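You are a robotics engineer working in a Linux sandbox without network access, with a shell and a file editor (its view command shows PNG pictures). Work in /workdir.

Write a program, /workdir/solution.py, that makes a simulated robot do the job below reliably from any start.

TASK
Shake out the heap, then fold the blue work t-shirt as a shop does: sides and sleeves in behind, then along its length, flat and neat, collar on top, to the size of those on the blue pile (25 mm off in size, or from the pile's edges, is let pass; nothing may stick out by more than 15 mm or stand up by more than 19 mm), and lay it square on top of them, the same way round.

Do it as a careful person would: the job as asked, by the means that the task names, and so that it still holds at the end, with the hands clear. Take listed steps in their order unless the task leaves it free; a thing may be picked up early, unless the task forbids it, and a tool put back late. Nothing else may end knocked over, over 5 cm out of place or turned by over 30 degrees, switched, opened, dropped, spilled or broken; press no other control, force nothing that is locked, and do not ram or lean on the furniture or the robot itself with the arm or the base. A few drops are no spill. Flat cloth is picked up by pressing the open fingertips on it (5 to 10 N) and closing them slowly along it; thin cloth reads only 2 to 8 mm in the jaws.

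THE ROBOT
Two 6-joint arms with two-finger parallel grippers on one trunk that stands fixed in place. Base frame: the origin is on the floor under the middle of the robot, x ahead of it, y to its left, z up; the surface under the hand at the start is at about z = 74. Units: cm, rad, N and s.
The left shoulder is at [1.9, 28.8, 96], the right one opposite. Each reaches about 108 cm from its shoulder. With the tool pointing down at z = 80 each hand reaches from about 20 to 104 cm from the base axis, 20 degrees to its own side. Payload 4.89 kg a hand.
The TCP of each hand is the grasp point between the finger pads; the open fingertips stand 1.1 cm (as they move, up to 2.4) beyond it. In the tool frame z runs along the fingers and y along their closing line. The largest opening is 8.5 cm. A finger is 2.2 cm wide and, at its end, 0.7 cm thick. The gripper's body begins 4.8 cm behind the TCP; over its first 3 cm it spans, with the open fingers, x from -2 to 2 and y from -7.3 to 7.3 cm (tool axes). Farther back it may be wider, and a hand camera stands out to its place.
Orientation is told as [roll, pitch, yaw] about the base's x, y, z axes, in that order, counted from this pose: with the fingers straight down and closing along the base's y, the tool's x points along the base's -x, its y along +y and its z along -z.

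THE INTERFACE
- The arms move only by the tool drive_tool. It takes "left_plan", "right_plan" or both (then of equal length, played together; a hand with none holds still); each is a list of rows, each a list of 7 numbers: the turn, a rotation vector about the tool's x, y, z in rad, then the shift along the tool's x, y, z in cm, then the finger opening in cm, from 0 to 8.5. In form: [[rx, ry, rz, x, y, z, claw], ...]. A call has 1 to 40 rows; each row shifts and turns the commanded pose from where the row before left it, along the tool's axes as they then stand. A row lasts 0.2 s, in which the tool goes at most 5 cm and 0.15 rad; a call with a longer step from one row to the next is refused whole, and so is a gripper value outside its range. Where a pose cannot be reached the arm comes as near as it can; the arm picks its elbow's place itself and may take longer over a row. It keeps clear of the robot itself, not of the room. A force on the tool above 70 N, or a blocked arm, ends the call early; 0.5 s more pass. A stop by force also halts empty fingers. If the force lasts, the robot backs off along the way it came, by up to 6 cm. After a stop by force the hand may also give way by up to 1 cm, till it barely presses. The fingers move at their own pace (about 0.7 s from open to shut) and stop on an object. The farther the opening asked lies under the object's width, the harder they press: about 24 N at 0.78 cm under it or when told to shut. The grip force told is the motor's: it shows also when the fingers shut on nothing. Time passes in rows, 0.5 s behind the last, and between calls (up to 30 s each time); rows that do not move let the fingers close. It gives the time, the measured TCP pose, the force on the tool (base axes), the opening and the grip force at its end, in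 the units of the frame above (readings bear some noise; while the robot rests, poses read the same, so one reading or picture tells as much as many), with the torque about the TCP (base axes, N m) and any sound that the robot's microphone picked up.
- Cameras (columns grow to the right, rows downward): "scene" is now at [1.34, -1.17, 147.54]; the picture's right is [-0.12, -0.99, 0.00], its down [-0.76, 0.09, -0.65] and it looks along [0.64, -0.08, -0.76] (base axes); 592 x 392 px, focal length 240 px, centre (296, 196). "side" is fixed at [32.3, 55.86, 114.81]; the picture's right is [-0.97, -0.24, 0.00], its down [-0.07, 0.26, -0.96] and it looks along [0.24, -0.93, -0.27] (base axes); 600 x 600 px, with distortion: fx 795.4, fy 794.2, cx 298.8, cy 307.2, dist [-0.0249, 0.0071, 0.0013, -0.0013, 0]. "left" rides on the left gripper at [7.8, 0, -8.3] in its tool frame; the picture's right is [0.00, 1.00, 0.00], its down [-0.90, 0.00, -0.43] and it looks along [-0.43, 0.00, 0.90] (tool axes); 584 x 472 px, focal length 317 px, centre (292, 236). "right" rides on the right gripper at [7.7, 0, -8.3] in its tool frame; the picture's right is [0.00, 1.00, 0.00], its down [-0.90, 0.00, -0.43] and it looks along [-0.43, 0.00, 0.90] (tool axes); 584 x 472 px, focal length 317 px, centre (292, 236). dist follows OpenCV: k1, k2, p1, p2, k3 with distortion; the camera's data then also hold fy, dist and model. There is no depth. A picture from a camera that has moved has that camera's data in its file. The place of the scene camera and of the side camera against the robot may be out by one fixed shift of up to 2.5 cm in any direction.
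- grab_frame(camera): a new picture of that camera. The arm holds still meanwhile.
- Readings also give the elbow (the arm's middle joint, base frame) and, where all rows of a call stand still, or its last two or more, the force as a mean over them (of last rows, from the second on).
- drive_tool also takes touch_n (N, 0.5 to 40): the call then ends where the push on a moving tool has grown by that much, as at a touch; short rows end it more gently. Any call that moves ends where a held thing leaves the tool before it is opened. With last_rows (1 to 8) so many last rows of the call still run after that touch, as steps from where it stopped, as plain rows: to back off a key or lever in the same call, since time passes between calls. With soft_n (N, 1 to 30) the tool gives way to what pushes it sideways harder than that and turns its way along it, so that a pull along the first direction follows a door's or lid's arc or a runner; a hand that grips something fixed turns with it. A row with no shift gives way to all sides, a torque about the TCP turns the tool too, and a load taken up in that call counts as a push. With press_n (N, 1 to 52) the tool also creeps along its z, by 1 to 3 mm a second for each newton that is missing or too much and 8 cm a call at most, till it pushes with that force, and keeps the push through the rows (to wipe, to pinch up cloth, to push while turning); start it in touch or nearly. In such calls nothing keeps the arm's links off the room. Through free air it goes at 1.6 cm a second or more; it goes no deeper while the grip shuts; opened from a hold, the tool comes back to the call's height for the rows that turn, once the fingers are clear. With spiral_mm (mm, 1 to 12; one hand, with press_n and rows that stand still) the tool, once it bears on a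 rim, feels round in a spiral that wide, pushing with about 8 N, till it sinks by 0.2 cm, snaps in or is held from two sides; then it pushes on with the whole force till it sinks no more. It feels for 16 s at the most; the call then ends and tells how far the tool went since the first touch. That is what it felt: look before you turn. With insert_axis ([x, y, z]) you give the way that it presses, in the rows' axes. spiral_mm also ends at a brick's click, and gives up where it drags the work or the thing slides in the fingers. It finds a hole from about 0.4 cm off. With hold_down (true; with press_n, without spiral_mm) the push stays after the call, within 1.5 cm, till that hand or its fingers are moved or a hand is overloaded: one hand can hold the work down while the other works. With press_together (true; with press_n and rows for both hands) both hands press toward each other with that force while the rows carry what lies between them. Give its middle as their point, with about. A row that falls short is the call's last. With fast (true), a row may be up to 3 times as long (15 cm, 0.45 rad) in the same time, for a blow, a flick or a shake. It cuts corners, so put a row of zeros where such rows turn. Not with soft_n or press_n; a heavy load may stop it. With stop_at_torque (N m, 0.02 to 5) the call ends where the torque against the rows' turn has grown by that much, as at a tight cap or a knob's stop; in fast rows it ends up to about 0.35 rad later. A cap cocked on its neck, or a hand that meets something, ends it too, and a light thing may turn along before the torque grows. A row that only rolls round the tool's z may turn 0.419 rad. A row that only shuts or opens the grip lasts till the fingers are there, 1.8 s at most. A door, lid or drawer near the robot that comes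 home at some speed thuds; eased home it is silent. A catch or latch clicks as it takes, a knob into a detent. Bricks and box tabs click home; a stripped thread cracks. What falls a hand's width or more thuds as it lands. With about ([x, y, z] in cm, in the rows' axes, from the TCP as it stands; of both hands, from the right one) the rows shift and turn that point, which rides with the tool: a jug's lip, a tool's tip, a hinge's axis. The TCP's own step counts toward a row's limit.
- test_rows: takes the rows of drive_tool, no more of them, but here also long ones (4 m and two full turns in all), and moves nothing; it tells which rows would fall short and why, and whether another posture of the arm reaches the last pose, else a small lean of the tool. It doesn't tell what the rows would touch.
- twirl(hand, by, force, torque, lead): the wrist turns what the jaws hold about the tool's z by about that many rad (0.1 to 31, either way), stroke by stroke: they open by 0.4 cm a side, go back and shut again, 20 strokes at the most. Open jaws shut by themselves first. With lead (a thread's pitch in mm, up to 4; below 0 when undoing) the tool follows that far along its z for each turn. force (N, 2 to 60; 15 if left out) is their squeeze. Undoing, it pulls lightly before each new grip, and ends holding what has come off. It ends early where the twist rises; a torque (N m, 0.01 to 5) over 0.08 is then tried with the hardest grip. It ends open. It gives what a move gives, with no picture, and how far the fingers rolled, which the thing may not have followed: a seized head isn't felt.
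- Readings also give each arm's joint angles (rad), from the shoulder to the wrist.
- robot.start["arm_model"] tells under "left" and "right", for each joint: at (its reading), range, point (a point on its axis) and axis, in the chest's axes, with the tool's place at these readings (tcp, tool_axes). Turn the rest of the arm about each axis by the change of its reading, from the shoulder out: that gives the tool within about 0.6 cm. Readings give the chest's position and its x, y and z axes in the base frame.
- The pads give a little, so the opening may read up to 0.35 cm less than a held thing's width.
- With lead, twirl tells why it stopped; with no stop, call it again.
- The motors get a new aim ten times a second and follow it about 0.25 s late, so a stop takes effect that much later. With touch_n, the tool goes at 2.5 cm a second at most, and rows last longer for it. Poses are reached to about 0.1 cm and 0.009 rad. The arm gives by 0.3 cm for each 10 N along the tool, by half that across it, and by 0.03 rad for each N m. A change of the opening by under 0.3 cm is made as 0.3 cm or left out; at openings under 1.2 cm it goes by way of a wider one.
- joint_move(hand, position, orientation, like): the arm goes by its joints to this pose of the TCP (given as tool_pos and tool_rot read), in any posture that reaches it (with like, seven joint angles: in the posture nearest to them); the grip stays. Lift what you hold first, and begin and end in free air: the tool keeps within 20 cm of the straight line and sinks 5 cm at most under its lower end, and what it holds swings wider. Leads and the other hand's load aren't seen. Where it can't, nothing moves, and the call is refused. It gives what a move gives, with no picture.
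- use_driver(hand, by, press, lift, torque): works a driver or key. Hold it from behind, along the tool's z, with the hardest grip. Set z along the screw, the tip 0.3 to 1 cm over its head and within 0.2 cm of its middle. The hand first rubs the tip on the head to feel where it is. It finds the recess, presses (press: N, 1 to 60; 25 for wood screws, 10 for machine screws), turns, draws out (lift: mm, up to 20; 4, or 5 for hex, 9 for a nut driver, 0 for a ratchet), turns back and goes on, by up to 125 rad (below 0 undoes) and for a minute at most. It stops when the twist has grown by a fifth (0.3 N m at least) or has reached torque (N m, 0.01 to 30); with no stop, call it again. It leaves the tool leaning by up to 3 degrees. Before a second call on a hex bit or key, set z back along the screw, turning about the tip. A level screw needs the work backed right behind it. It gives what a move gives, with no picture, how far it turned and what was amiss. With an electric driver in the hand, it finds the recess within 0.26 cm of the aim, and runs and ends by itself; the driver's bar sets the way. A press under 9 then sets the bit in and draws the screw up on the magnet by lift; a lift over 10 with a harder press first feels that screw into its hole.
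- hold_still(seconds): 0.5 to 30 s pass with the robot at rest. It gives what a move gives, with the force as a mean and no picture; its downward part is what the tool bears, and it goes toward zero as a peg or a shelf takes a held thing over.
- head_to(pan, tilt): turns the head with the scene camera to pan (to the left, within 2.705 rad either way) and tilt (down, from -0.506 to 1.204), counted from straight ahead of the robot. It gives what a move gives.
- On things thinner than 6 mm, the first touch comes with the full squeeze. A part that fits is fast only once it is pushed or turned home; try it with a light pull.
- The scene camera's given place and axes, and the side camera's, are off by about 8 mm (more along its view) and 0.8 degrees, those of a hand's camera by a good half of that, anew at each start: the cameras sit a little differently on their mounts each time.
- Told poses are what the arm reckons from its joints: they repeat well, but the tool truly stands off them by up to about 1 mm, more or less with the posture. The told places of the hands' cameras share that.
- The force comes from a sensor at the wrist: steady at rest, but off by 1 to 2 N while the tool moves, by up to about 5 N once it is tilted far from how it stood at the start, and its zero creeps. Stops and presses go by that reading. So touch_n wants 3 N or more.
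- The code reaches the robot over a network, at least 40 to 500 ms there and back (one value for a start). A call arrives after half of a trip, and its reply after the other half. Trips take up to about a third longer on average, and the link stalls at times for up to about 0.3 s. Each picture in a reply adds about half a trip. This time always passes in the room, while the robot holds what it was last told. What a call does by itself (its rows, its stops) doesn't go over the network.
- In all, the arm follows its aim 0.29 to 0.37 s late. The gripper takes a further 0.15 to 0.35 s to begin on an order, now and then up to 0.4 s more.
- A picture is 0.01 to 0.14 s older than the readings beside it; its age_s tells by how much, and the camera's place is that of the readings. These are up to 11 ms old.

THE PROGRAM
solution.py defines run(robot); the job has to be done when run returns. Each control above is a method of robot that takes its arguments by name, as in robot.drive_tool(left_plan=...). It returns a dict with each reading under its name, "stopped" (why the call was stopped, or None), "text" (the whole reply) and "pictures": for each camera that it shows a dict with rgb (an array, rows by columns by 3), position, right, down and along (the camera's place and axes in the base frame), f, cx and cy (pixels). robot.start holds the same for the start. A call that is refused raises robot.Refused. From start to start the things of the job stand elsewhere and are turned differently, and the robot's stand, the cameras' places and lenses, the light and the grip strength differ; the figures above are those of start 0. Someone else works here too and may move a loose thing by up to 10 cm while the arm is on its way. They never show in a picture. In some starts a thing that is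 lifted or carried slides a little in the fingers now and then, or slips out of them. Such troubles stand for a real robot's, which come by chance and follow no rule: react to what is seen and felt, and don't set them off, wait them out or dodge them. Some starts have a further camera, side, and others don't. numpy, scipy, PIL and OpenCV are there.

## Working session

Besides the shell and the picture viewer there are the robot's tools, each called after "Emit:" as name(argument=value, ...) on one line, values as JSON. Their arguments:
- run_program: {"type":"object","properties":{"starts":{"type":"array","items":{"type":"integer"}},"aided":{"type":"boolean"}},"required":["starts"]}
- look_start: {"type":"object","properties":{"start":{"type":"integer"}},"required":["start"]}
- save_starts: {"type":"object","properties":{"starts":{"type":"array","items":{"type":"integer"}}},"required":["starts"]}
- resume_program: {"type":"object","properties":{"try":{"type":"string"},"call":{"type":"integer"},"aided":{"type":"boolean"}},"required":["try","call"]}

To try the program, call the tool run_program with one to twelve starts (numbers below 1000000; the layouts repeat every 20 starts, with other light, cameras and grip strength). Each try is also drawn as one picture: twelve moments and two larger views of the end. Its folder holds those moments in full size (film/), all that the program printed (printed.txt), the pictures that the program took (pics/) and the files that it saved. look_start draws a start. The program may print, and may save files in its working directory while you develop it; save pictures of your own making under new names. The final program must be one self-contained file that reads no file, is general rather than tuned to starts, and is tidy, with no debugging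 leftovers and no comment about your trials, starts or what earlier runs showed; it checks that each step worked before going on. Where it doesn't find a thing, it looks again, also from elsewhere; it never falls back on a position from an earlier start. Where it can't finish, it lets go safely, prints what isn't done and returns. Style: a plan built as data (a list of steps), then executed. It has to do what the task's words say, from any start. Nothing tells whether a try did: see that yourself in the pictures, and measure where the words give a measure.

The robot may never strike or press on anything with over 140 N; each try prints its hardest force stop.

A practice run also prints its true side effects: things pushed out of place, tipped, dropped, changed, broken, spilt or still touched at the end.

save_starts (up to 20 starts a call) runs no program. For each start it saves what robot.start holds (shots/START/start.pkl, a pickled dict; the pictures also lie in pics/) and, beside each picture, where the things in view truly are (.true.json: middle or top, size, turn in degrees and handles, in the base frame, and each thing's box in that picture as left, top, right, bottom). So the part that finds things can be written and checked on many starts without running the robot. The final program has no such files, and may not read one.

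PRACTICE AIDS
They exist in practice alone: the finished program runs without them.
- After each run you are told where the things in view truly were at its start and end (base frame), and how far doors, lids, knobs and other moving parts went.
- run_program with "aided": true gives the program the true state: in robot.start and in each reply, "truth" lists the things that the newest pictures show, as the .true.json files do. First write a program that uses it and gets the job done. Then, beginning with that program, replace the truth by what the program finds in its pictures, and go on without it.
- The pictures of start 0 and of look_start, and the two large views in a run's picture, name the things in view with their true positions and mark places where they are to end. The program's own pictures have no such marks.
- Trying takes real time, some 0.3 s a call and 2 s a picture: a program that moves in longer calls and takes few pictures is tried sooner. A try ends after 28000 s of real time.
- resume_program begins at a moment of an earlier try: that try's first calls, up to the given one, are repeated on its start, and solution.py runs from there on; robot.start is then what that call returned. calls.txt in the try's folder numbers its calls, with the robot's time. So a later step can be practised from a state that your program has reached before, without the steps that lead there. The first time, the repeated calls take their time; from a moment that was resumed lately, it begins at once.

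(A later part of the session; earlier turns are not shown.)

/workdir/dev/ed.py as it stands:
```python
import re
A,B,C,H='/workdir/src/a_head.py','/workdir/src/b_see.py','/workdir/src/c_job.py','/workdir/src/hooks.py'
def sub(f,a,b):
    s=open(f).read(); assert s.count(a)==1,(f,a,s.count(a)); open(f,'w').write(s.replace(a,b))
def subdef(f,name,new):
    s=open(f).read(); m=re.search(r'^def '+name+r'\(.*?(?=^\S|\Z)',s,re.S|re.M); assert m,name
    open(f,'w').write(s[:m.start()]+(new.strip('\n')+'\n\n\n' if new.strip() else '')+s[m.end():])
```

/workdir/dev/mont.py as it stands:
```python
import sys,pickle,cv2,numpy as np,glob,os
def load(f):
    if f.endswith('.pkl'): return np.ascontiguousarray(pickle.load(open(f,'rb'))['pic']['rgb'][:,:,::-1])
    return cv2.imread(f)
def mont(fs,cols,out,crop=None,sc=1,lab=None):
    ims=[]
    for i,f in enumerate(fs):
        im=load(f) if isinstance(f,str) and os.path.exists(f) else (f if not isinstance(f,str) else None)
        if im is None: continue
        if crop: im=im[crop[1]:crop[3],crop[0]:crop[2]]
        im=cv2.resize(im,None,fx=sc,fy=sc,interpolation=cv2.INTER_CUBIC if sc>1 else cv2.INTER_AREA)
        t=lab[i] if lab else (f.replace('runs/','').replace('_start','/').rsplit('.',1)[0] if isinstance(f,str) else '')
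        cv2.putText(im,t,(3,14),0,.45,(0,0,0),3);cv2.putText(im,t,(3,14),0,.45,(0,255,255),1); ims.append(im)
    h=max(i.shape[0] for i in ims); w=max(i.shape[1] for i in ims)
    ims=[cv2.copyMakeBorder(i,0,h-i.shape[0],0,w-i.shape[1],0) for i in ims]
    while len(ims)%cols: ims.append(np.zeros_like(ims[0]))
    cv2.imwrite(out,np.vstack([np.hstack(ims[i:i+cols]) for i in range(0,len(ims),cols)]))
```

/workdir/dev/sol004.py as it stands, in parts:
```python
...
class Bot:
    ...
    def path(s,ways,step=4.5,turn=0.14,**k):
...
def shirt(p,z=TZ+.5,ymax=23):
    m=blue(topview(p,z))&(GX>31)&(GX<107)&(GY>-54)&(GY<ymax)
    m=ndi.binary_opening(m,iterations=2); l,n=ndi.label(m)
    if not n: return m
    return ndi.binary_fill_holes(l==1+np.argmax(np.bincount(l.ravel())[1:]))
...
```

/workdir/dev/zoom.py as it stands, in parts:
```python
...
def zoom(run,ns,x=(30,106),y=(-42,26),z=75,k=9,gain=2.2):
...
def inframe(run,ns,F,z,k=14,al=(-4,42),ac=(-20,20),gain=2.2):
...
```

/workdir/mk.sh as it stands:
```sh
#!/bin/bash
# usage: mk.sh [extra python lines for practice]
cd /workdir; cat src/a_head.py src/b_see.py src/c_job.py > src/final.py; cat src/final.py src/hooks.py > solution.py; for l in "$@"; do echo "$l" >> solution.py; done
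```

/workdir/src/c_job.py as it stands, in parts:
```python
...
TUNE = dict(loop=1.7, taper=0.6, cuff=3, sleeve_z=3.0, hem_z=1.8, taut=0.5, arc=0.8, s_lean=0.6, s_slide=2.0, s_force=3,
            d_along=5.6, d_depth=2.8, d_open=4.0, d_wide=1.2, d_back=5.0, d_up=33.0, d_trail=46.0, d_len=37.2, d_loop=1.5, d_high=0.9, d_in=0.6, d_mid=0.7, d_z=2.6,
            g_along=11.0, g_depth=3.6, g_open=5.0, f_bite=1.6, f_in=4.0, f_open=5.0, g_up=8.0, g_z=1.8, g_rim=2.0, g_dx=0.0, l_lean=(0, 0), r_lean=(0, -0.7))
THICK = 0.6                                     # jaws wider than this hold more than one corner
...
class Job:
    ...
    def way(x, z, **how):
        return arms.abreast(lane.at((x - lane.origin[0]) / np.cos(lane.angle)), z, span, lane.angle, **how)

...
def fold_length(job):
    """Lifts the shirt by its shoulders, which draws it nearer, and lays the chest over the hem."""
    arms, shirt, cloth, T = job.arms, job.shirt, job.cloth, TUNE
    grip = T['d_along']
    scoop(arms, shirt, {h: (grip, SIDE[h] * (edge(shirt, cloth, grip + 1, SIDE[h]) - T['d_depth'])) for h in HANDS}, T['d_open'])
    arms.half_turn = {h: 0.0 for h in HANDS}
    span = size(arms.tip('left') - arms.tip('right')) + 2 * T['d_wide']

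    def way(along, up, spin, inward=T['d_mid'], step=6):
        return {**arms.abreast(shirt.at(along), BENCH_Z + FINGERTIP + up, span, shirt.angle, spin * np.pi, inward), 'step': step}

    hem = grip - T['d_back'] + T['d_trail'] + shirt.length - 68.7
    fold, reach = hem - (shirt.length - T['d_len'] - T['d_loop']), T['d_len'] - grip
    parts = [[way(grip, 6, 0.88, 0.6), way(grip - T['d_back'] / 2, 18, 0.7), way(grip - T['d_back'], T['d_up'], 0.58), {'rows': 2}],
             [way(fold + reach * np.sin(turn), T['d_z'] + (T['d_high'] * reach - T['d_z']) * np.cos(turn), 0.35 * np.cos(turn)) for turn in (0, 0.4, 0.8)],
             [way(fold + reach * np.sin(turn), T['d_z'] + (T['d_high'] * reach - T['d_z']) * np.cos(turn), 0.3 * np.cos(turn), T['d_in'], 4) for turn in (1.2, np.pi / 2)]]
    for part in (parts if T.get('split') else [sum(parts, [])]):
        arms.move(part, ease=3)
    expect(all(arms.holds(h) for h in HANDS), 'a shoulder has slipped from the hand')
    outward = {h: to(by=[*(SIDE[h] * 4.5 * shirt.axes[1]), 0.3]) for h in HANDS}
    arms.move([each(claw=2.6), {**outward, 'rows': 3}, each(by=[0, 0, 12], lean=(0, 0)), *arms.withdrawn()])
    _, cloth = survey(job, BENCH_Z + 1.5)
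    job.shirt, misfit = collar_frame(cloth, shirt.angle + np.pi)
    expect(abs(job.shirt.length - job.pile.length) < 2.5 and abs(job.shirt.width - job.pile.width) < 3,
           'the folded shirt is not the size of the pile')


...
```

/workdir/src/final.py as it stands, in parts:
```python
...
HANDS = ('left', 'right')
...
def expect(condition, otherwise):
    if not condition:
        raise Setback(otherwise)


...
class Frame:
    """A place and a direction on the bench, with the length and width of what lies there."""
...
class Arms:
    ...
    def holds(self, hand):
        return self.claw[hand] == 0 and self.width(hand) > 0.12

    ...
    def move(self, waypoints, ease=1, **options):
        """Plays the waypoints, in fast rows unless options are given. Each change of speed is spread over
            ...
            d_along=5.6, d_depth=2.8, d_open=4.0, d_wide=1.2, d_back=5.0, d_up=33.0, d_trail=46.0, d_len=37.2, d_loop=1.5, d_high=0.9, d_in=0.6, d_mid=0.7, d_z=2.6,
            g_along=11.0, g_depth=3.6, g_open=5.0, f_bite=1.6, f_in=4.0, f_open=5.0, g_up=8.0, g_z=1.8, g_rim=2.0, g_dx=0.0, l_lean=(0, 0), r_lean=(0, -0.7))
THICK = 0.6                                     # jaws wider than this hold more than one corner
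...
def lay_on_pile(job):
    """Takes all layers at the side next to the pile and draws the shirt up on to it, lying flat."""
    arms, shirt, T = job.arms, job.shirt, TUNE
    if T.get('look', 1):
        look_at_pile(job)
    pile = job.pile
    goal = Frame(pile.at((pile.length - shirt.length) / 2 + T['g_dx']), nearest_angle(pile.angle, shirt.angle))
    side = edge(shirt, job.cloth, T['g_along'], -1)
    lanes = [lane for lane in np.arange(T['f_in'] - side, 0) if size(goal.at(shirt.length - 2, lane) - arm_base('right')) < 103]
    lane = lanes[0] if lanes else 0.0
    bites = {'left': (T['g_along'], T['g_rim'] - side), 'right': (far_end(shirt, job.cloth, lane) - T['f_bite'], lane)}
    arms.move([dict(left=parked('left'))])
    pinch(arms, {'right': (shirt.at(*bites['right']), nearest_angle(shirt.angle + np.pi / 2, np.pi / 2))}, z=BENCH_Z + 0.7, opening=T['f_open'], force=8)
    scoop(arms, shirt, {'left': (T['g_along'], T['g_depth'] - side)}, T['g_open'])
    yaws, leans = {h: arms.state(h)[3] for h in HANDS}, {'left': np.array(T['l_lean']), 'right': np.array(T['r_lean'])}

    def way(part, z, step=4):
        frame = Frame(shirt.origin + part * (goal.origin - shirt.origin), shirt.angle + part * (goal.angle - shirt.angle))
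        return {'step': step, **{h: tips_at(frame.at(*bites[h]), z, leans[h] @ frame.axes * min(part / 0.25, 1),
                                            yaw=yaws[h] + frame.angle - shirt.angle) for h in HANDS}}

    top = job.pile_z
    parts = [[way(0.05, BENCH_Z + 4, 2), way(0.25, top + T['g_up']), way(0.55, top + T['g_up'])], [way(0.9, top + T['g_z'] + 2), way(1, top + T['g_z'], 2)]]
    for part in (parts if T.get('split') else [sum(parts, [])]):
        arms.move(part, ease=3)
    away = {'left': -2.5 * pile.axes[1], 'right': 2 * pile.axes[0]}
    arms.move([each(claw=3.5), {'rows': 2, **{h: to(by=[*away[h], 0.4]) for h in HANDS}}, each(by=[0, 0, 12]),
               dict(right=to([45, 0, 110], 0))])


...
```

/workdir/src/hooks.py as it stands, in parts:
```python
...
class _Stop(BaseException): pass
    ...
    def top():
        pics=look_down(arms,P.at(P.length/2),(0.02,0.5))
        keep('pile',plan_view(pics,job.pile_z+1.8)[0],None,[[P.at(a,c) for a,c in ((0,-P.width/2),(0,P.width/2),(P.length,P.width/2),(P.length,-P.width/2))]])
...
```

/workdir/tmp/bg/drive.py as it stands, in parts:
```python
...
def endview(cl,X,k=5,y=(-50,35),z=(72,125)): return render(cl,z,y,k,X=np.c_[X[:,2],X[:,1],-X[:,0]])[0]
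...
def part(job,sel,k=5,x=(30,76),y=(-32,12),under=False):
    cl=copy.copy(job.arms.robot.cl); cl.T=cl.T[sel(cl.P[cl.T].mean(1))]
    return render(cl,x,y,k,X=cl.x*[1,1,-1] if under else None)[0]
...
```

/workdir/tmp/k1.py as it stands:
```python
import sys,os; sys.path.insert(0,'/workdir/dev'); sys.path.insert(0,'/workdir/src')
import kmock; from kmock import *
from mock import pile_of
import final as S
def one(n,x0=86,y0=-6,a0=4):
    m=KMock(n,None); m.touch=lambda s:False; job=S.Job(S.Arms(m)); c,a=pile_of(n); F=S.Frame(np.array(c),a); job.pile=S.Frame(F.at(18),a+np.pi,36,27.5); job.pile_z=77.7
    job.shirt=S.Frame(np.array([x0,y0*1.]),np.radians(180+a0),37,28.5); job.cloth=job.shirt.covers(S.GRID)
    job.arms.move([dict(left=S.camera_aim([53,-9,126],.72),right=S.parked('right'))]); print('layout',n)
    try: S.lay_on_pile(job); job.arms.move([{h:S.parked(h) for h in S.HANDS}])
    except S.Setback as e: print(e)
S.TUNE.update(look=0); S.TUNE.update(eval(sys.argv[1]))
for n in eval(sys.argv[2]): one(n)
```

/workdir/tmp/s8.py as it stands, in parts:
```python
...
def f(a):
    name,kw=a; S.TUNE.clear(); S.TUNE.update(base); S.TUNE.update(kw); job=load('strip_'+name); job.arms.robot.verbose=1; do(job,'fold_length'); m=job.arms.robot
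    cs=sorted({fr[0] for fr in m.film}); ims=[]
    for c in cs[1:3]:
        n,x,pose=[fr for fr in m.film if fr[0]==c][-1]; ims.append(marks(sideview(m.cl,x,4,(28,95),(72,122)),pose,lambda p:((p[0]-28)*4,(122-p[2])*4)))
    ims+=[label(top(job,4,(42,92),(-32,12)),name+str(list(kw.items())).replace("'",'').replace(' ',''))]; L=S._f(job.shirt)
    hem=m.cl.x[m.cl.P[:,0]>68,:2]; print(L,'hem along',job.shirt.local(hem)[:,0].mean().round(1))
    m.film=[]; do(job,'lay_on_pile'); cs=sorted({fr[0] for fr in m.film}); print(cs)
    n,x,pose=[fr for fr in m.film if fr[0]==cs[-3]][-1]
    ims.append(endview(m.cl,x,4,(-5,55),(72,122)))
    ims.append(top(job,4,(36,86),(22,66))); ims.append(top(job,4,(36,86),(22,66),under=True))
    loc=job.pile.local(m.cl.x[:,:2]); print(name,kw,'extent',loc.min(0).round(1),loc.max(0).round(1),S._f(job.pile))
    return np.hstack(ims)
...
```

View /workdir/tmp/a.png

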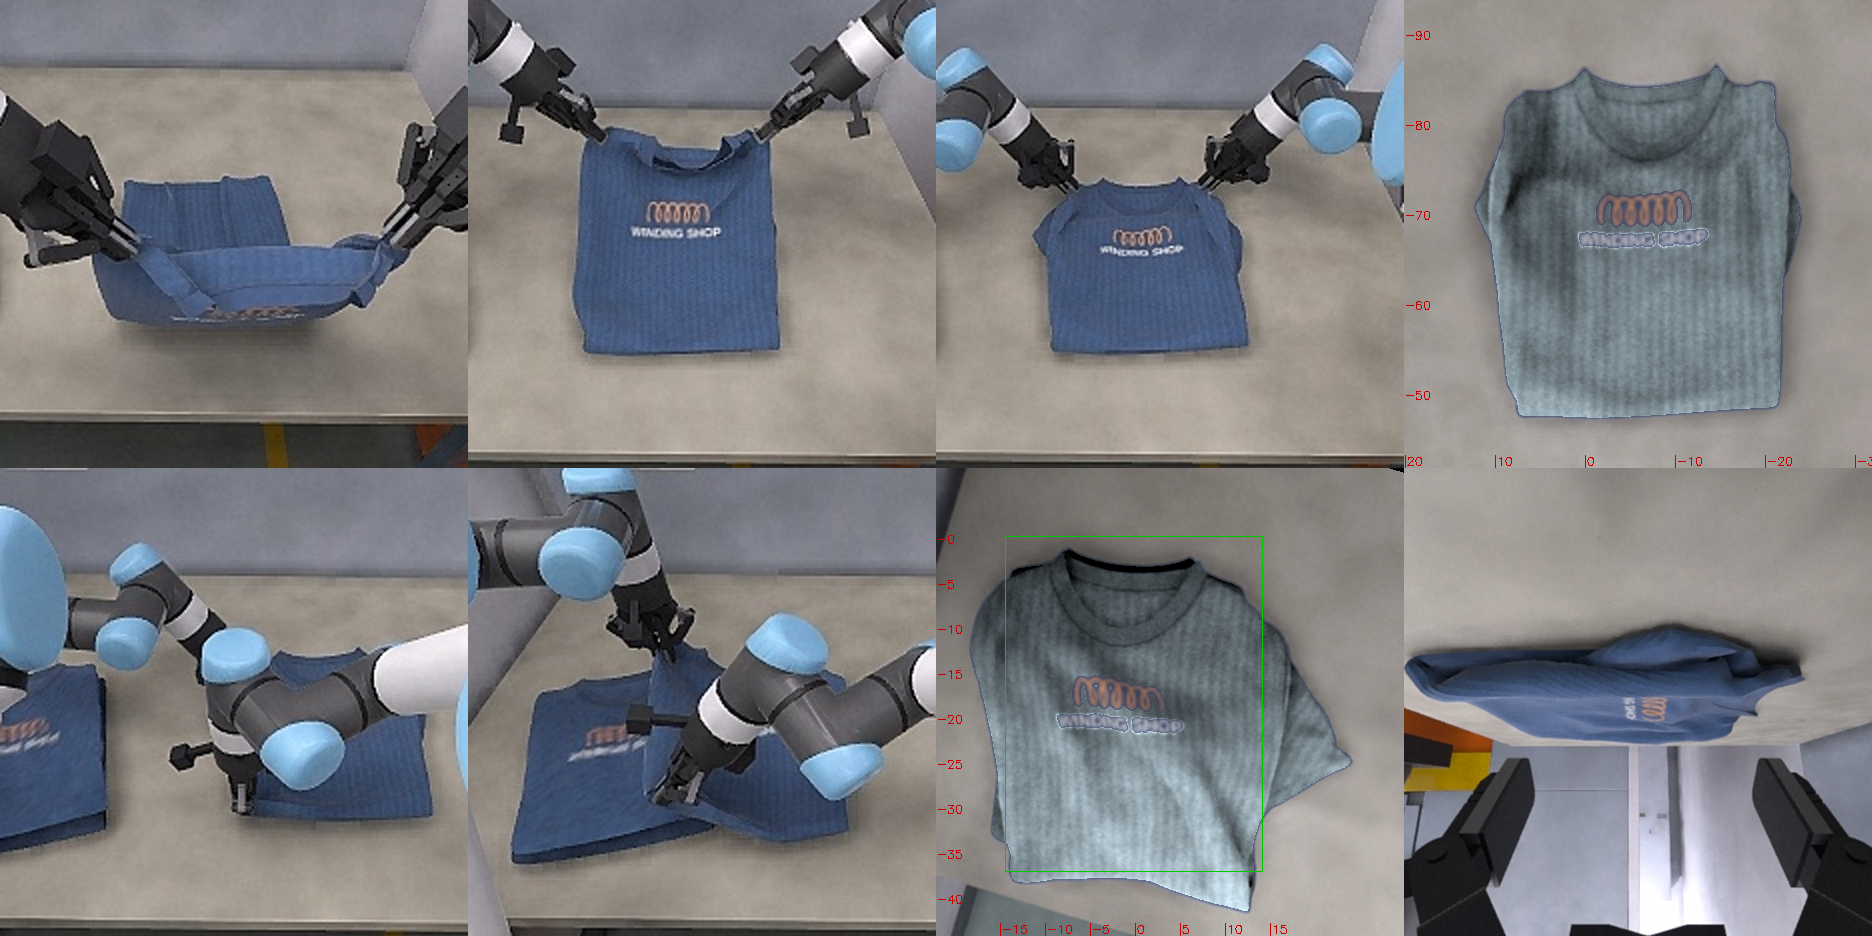

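```bash
cd /workdir; cp src/c_job.py tmp/c_job_017.py; python - <<'E'
import sys,re; sys.path.insert(0,'dev')
from ed import *
s=open(C).read()
a=s.index("    hem = grip - T['d_back'] + T['d_trail']"); b=s.index("    for part in (parts if T.get('split') else [sum(parts, [])]):\n        arms.move(part, ease=3)\n    expect(all(arms.holds(h) for h in HANDS), 'a shoulder")
s=s[:a]+"""    hem = shirt.length - T['d_back'] - T['d_trail']
    end, low = hem + 2 * T['d_len'] + T['d_loop'] - shirt.length - grip, T['d_low']
    parts = [[way(grip - 1, 4, 0.95, 0.6), way(grip - T['d_back'], T['d_up'], 0.8), way(grip - T['d_back'] + 2, T['d_up'] + 2, 0.45), way(grip - T['d_back'] + 10, low + 2, 0.15)],
             [way(grip + 10, low, 0.05), way(end - 20, low, 0)], [way(end - 5, low - 1, 0), way(end, T['d_z'], 0, T['d_in'], 3)]]
"""+s[b:]
s=s.replace("d_back=5.0, d_up=33.0, d_trail=46.0, d_len=37.2, d_loop=1.5, d_high=0.9","d_back=13.0, d_up=9.0, d_trail=3.0, d_len=37.0, d_loop=3.3, d_low=6.0").replace("g_along=11.0","g_along=12.5")
open(C,'w').write(s)
s=open('tmp/s8.py').read()
s=s.replace("for c in cs[1:3]:","for c in cs[2:4]:").replace("(28,95),(72,122)),pose,lambda p:((p[0]-28)*4,(122-p[2])*4)))","(22,95),(72,122)),pose,lambda p:((p[0]-22)*4,(122-p[2])*4)))").replace("top(job,4,(42,92),(-32,12))","top(job,4,(50,100),(-32,12))")
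s=s.replace("    hem=m.cl.x","    ims.append(part(job,lambda P:(P[:,0]<36)&(abs(P[:,1])>14),4,(50,100),(-32,12)))\n    hem=m.cl.x").replace("    ims.append(endview(m.cl,x,4,(-5,55),(72,122)))\n","")
open('tmp/s8.py','w').write(s)
E
./mk.sh; time python tmp/s8.py "[{},dict(d_low=10)]" bc | grep -v "grip\|scoop"
```

```text
F(92.8,-3.9,186.4deg,35.6x27.3) hem along 4.9
call 76 ['move', 'lay_on_pile', 'do', 'f'] {'arms': (9, [3.2, 3.0, 4.0])}
call 77 ['move', 'lay_on_pile', 'do', 'f'] {'arms': (0, [3.2, 3.0, 4.0])}
[72, 73, 74, 75, 76, 77, 78]
b {'d_low': 10} extent [  1.1 -15.5] [37.4 12.8] F(78.0,49.2,195.5deg,36.6x27.5)
F(92.8,-3.8,187.4deg,35.7x26.8) hem along 4.7
call 76 ['move', 'lay_on_pile', 'do', 'f'] {'arms': (9, [3.9, 3.0, 4.0])}
call 77 ['move', 'lay_on_pile', 'do', 'f'] {'arms': (0, [3.9, 3.0, 4.0])}
[72, 73, 74, 75, 76, 77, 78]
c {'d_low': 10} extent [  1.1 -14.8] [37.3 13.2] F(77.9,49.7,197.0deg,36.7x27.6)
F(92.7,-3.8,186.9deg,35.5x27.0) hem along 4.8
call 76 ['move', 'lay_on_pile', 'do', 'f'] {'arms': (9, [3.5, 3.0, 4.0])}
call 77 ['move', 'lay_on_pile', 'do', 'f'] {'arms': (1, [3.5, 3.0, 4.0])}
[72, 73, 74, 75, 76, 77, 78]
b {} extent [  0.8 -14.8] [37.2 13. ] F(77.9,49.7,197.0deg,36.7x27.6)
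F(93.0,-4.5,185.9deg,35.8x26.4) hem along 4.9
[72, 73, 74, 75, 76, 77, 78]
c {} extent [  0.9 -14.5] [37.4 13.4] F(78.0,49.4,196.0deg,36.6x27.5)
real	1m34.957s
user	3m7.521s
sys	0m0.469s
```

View /workdir/tmp/a.png

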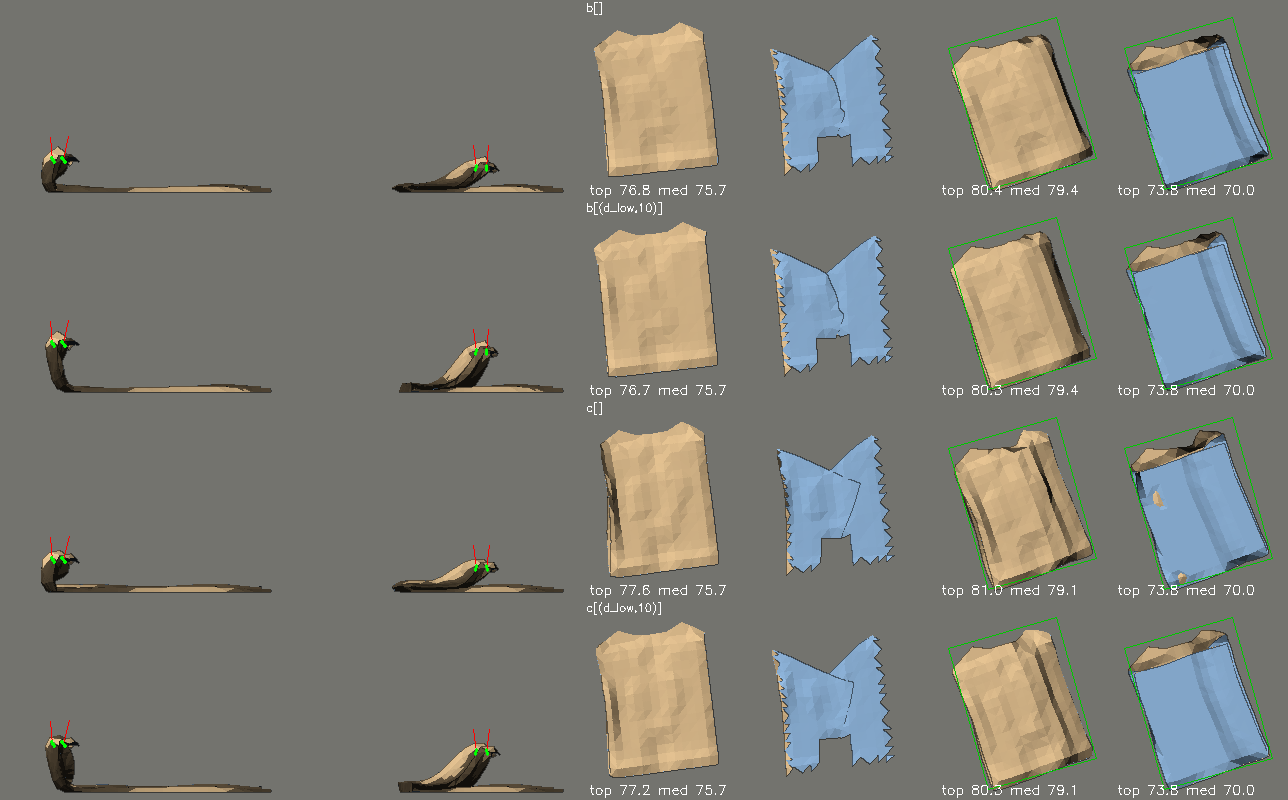

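```bash
cd /workdir; python - <<'E'
import sys,re; sys.path.insert(0,'dev')
from ed import *
sub(C,"d_up=9.0, d_trail=3.0","d_up=10.0, d_trail=0.5"); sub(C,"d_low=6.0","d_low=7.0"); sub(C,"g_up=8.0","g_up=6.0")
sub(C,"way(0.25, top + T['g_up']), way(0.55, top + T['g_up'])], [way(0.9, top + T['g_z'] + 2)","way(0.25, top + T['g_up']), way(0.5, top + T['g_up'])], [way(0.8, top + T['g_z'] + 1)")
E
python tmp/k1.py "{}" "[4]"; ./mk.sh "TUNE.update(split=1,look=0)" "_S.update(go_on=['size of'],film=('fold_length','lay_on_pile'),profile=1,stop_at=('fold_length','lay_on_pile'),resume=('fold_length',(78.2,49.2,197.0,36.3,27.3),77.65,[-2.1,3.3,-5.1,-0.1,-0.6,-0.5],0.06))"
```

```text
layout 4
call 7 ['one', '<module>'] {'arms': (21, [3.2, 3.0, 4.0])}
call 8 ['one', '<module>'] {'arms': (0, [3.2, 3.0, 4.0])}
```

Emit:
resume_program(try="014_start4", call=131, aided=true)

```text
start 4: the program ran to its end; ended at 376 s after 54 calls; force stops 0; side effects: none; picture: runs/018_start4/film.png
truly, at the start (base frame, cm): blue work t-shirt middle [59.4, -6.6, 78.6], its own corners (two of the hem, then the upper outer ends) [[69.2, -10.9, 74.2], [66.0, -9.0, 74.1], [69.0, -2.7, 77.0], [69.0, -4.1, 74.4]], the middle of its top edge [53.6, -4.5, 81.9], 12% lying open
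truly, at the end (base frame, cm): blue work t-shirt middle [58.8, 44.5, 78.5], its own corners (two of the hem, then the upper outer ends) [[70.7, 53.4, 78.6], [74.1, 44.8, 79.0], [60.1, 36.6, 78.2], [57.3, 49.3, 78.7]], the middle of its top edge [76.0, 49.4, 78.1], 28% lying open
The shirt lies folded on the pile.
```

```bash
cd /workdir; cat > tmp/show.py <<'E'
import sys,glob,re; sys.path.insert(0,'/workdir/dev')
from zoom import *
from mont import *
r=sys.argv[1]; R=f'/workdir/runs/{r}/'
P=Frame(np.array([78.2,49.2]),np.radians(197),36.3,27.3)
ims=[]
for f in sorted(glob.glob(R+'s*_scene.jpg'))[2:-1]:
    n=int(f[-13:-10])
    if len(sys.argv)>2 and n not in eval(sys.argv[2]): continue
    ims.append(cv2.resize(load(f)[60:360,80:400],None,fx=1.4,fy=1.4,interpolation=cv2.INTER_CUBIC))
for f in sorted(glob.glob(R+'v*_fold_length.pkl')):
    n=int(f.split('/')[-1][1:4]); ims.append(zoom(r,(n-2,n),x=(52,102),y=(-32,20),z=76,k=8.4)); ims.append(load(R+f'p{n+2:03d}.pkl')[:420,68:516])
for f in sorted(glob.glob(R+'v*_pile.pkl')):
    n=int(f.split('/')[-1][1:4]); k=8.4; a=inframe(r,(n-2,n),P,80.5,k=k,al=(-6,44),ac=(-24,26))
    cv2.rectangle(a,(int((24-14.3)*k),int(5.6*k)),(int((24+14.3)*k),int(42.8*k)),(0,200,0),1); ims.append(a); ims.append(load(R+f'p{n+2:03d}.pkl')[:420,68:516])
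mont(ims,4,'/workdir/tmp/a.png')
E
tail -n +7 runs/018_start4/log.txt | cut -c1-220; python tmp/show.py 018_start4 "(7,8,9,23)"
```

```text
#5 t=301.8 dt=4.7 n=17 r=9 |[38.6,6.3,77.4] w=4.05 F=[0,0,0] |[40.6,-23.5,77.5] w=4.05 F=[2,2,0] 
#6 t=309.6 dt=7.8 n=9 r=68 |[38.7,3.4,76.6] w=0.4 F=[0,1,3] |[40.4,-20.5,76.7] w=0.47 F=[2,2,4] 
#7 t=314.2 dt=4.6 n=13 r=54 |[35.6,4.5,84.8] w=0.4 F=[-1,0,0] |[37.6,-21.9,84.9] w=0.45 F=[2,2,0] 
#8 t=317.2 dt=3.0 n=9 r=28 |[71.2,7.0,82.7] w=0.4 F=[0,0,-1] |[72.8,-20.0,82.9] w=0.45 F=[2,2,0] 
#9 t=319.9 dt=2.7 n=7 r=28 |[91.2,7.8,78.6] w=0.4 F=[-1,0,0] |[92.7,-18.6,78.6] w=0.45 F=[1,2,0] 
#10 t=325.6 dt=5.7 n=15 r=27 |[38.2,46.0,132.1] w=4.0 F=[0,0,0] |[38.2,-38.1,132.2] w=4.05 F=[0,1,0] 
#11 t=328.6 dt=3.0 n=6 r=4 |[58.4,-8.7,116.0] w=8.53 F=[0,0,-1] |[38.0,-38.0,132.0] w=4.05 F=[0,0,0] 
#12 pic left [78.2,[[89.7,-1.8,74.6],[91.2,-9.6,75.5],[75.8,-13.6,75.5],[75.5,-1.0,74.9]],[94.4,-6.5,74.6],0.29]
#13 t=331.1 dt=2.5 n=2 r=4 |[62.8,-9.1,120.1] w=8.53 F=[0,0,0] |[38.0,-38.1,132.0] w=4.05 F=[0,0,0] 
  neck (F(95.6,-7.2,184.9deg,0.0x0.0),0.46)
  collar (F(95.3,-4.5,184.9deg,35.0x28.9),0.46) ((14.3,14.4),(14.4,14.4),(14.4,14.4),(14.2,14.4),(14.4,14.7))
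#15 t=333.9 dt=2.8 n=6 r=4 |[77.5,22.5,86.4] w=8.53 F=[0,0,0] |[38.0,-38.1,132.0] w=4.05 F=[0,0,0] 
#17 t=335.9 dt=2.0 n=3 r=2 |[77.5,22.3,111.4] w=8.53 F=[-1,1,0] |[38.0,-38.1,132.0] w=4.05 F=[1,0,0] 
STEP lay_on_pile F(95.3,-4.5,184.9deg,35.0x28.9)
#18 t=338.9 dt=3.0 n=6 r=4 |[38.1,46.3,132.1] w=4.05 F=[0,0,0] |[38.0,-38.1,132.0] w=4.05 F=[0,0,0] 
  pinch (right) (([61.6,3.0],-1.48))
#19 t=341.6 dt=2.7 n=9 r=9 |[38.2,46.2,132.1] w=4.05 F=[0,0,0] |[61.5,3.0,77.4] w=5.05 F=[0,0,0] 
#20 t=345.0 dt=3.4 n=8 r=44 |[38.2,46.2,132.1] w=4.05 F=[0,0,0] |[61.4,3.0,77.2] w=0.68 F=[-1,-1,7] 
#21 t=348.9 dt=3.9 n=12 r=50 |[81.7,8.7,77.5] w=5.05 F=[0,0,0] |[61.5,3.0,77.2] w=0.65 F=[-1,-1,8] 
#22 t=353.3 dt=4.4 n=9 r=35 |[82.0,6.1,77.2] w=0.68 F=[0,0,4] |[61.5,3.0,77.2] w=0.65 F=[-1,-1,8] 
#23 t=357.3 dt=4.0 n=13 r=35 |[71.8,32.0,86.0] w=0.65 F=[0,0,0] |[52.3,24.7,85.3] w=0.65 F=[2,2,0] 
#24 t=361.4 dt=4.1 n=13 r=63 |[62.1,56.4,82.0] w=0.65 F=[0,-2,1] |[43.4,47.8,81.6] w=0.65 F=[4,0,5] 
#25 t=366.3 dt=4.9 n=10 r=37 |[61.3,58.5,94.2] w=3.52 F=[0,0,0] |[45.2,-0.1,109.6] w=3.52 F=[0,1,0] 
#26 t=368.7 dt=2.4 n=5 r=2 |[64.5,43.9,115.2] w=8.53 F=[-1,0,-1] |[38.1,-37.8,132.3] w=4.0 F=[0,0,0] 
#27 pic left [82.3,[[70.7,53.4,78.6],[74.1,44.8,79.0],[60.1,36.6,78.2],[57.3,49.3,78.7]],[76.0,49.4,78.1],0.28]
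#28 t=370.3 dt=1.6 n=2 r=1 |[69.1,44.0,118.2] w=8.53 F=[0,0,-1] |[38.0,-38.0,132.0] w=4.0 F=[0,0,0] 
#30 t=372.8 dt=2.5 n=6 r=2 |[61.1,15.3,84.9] w=8.53 F=[1,-1,1] |[38.0,-38.1,131.9] w=4.0 F=[0,0,0] 
#32 t=375.7 dt=2.9 n=6 r=2 |[38.0,46.1,131.9] w=4.05 F=[0,-1,0] |[38.0,-37.9,132.0] w=4.0 F=[0,0,-1] 
```

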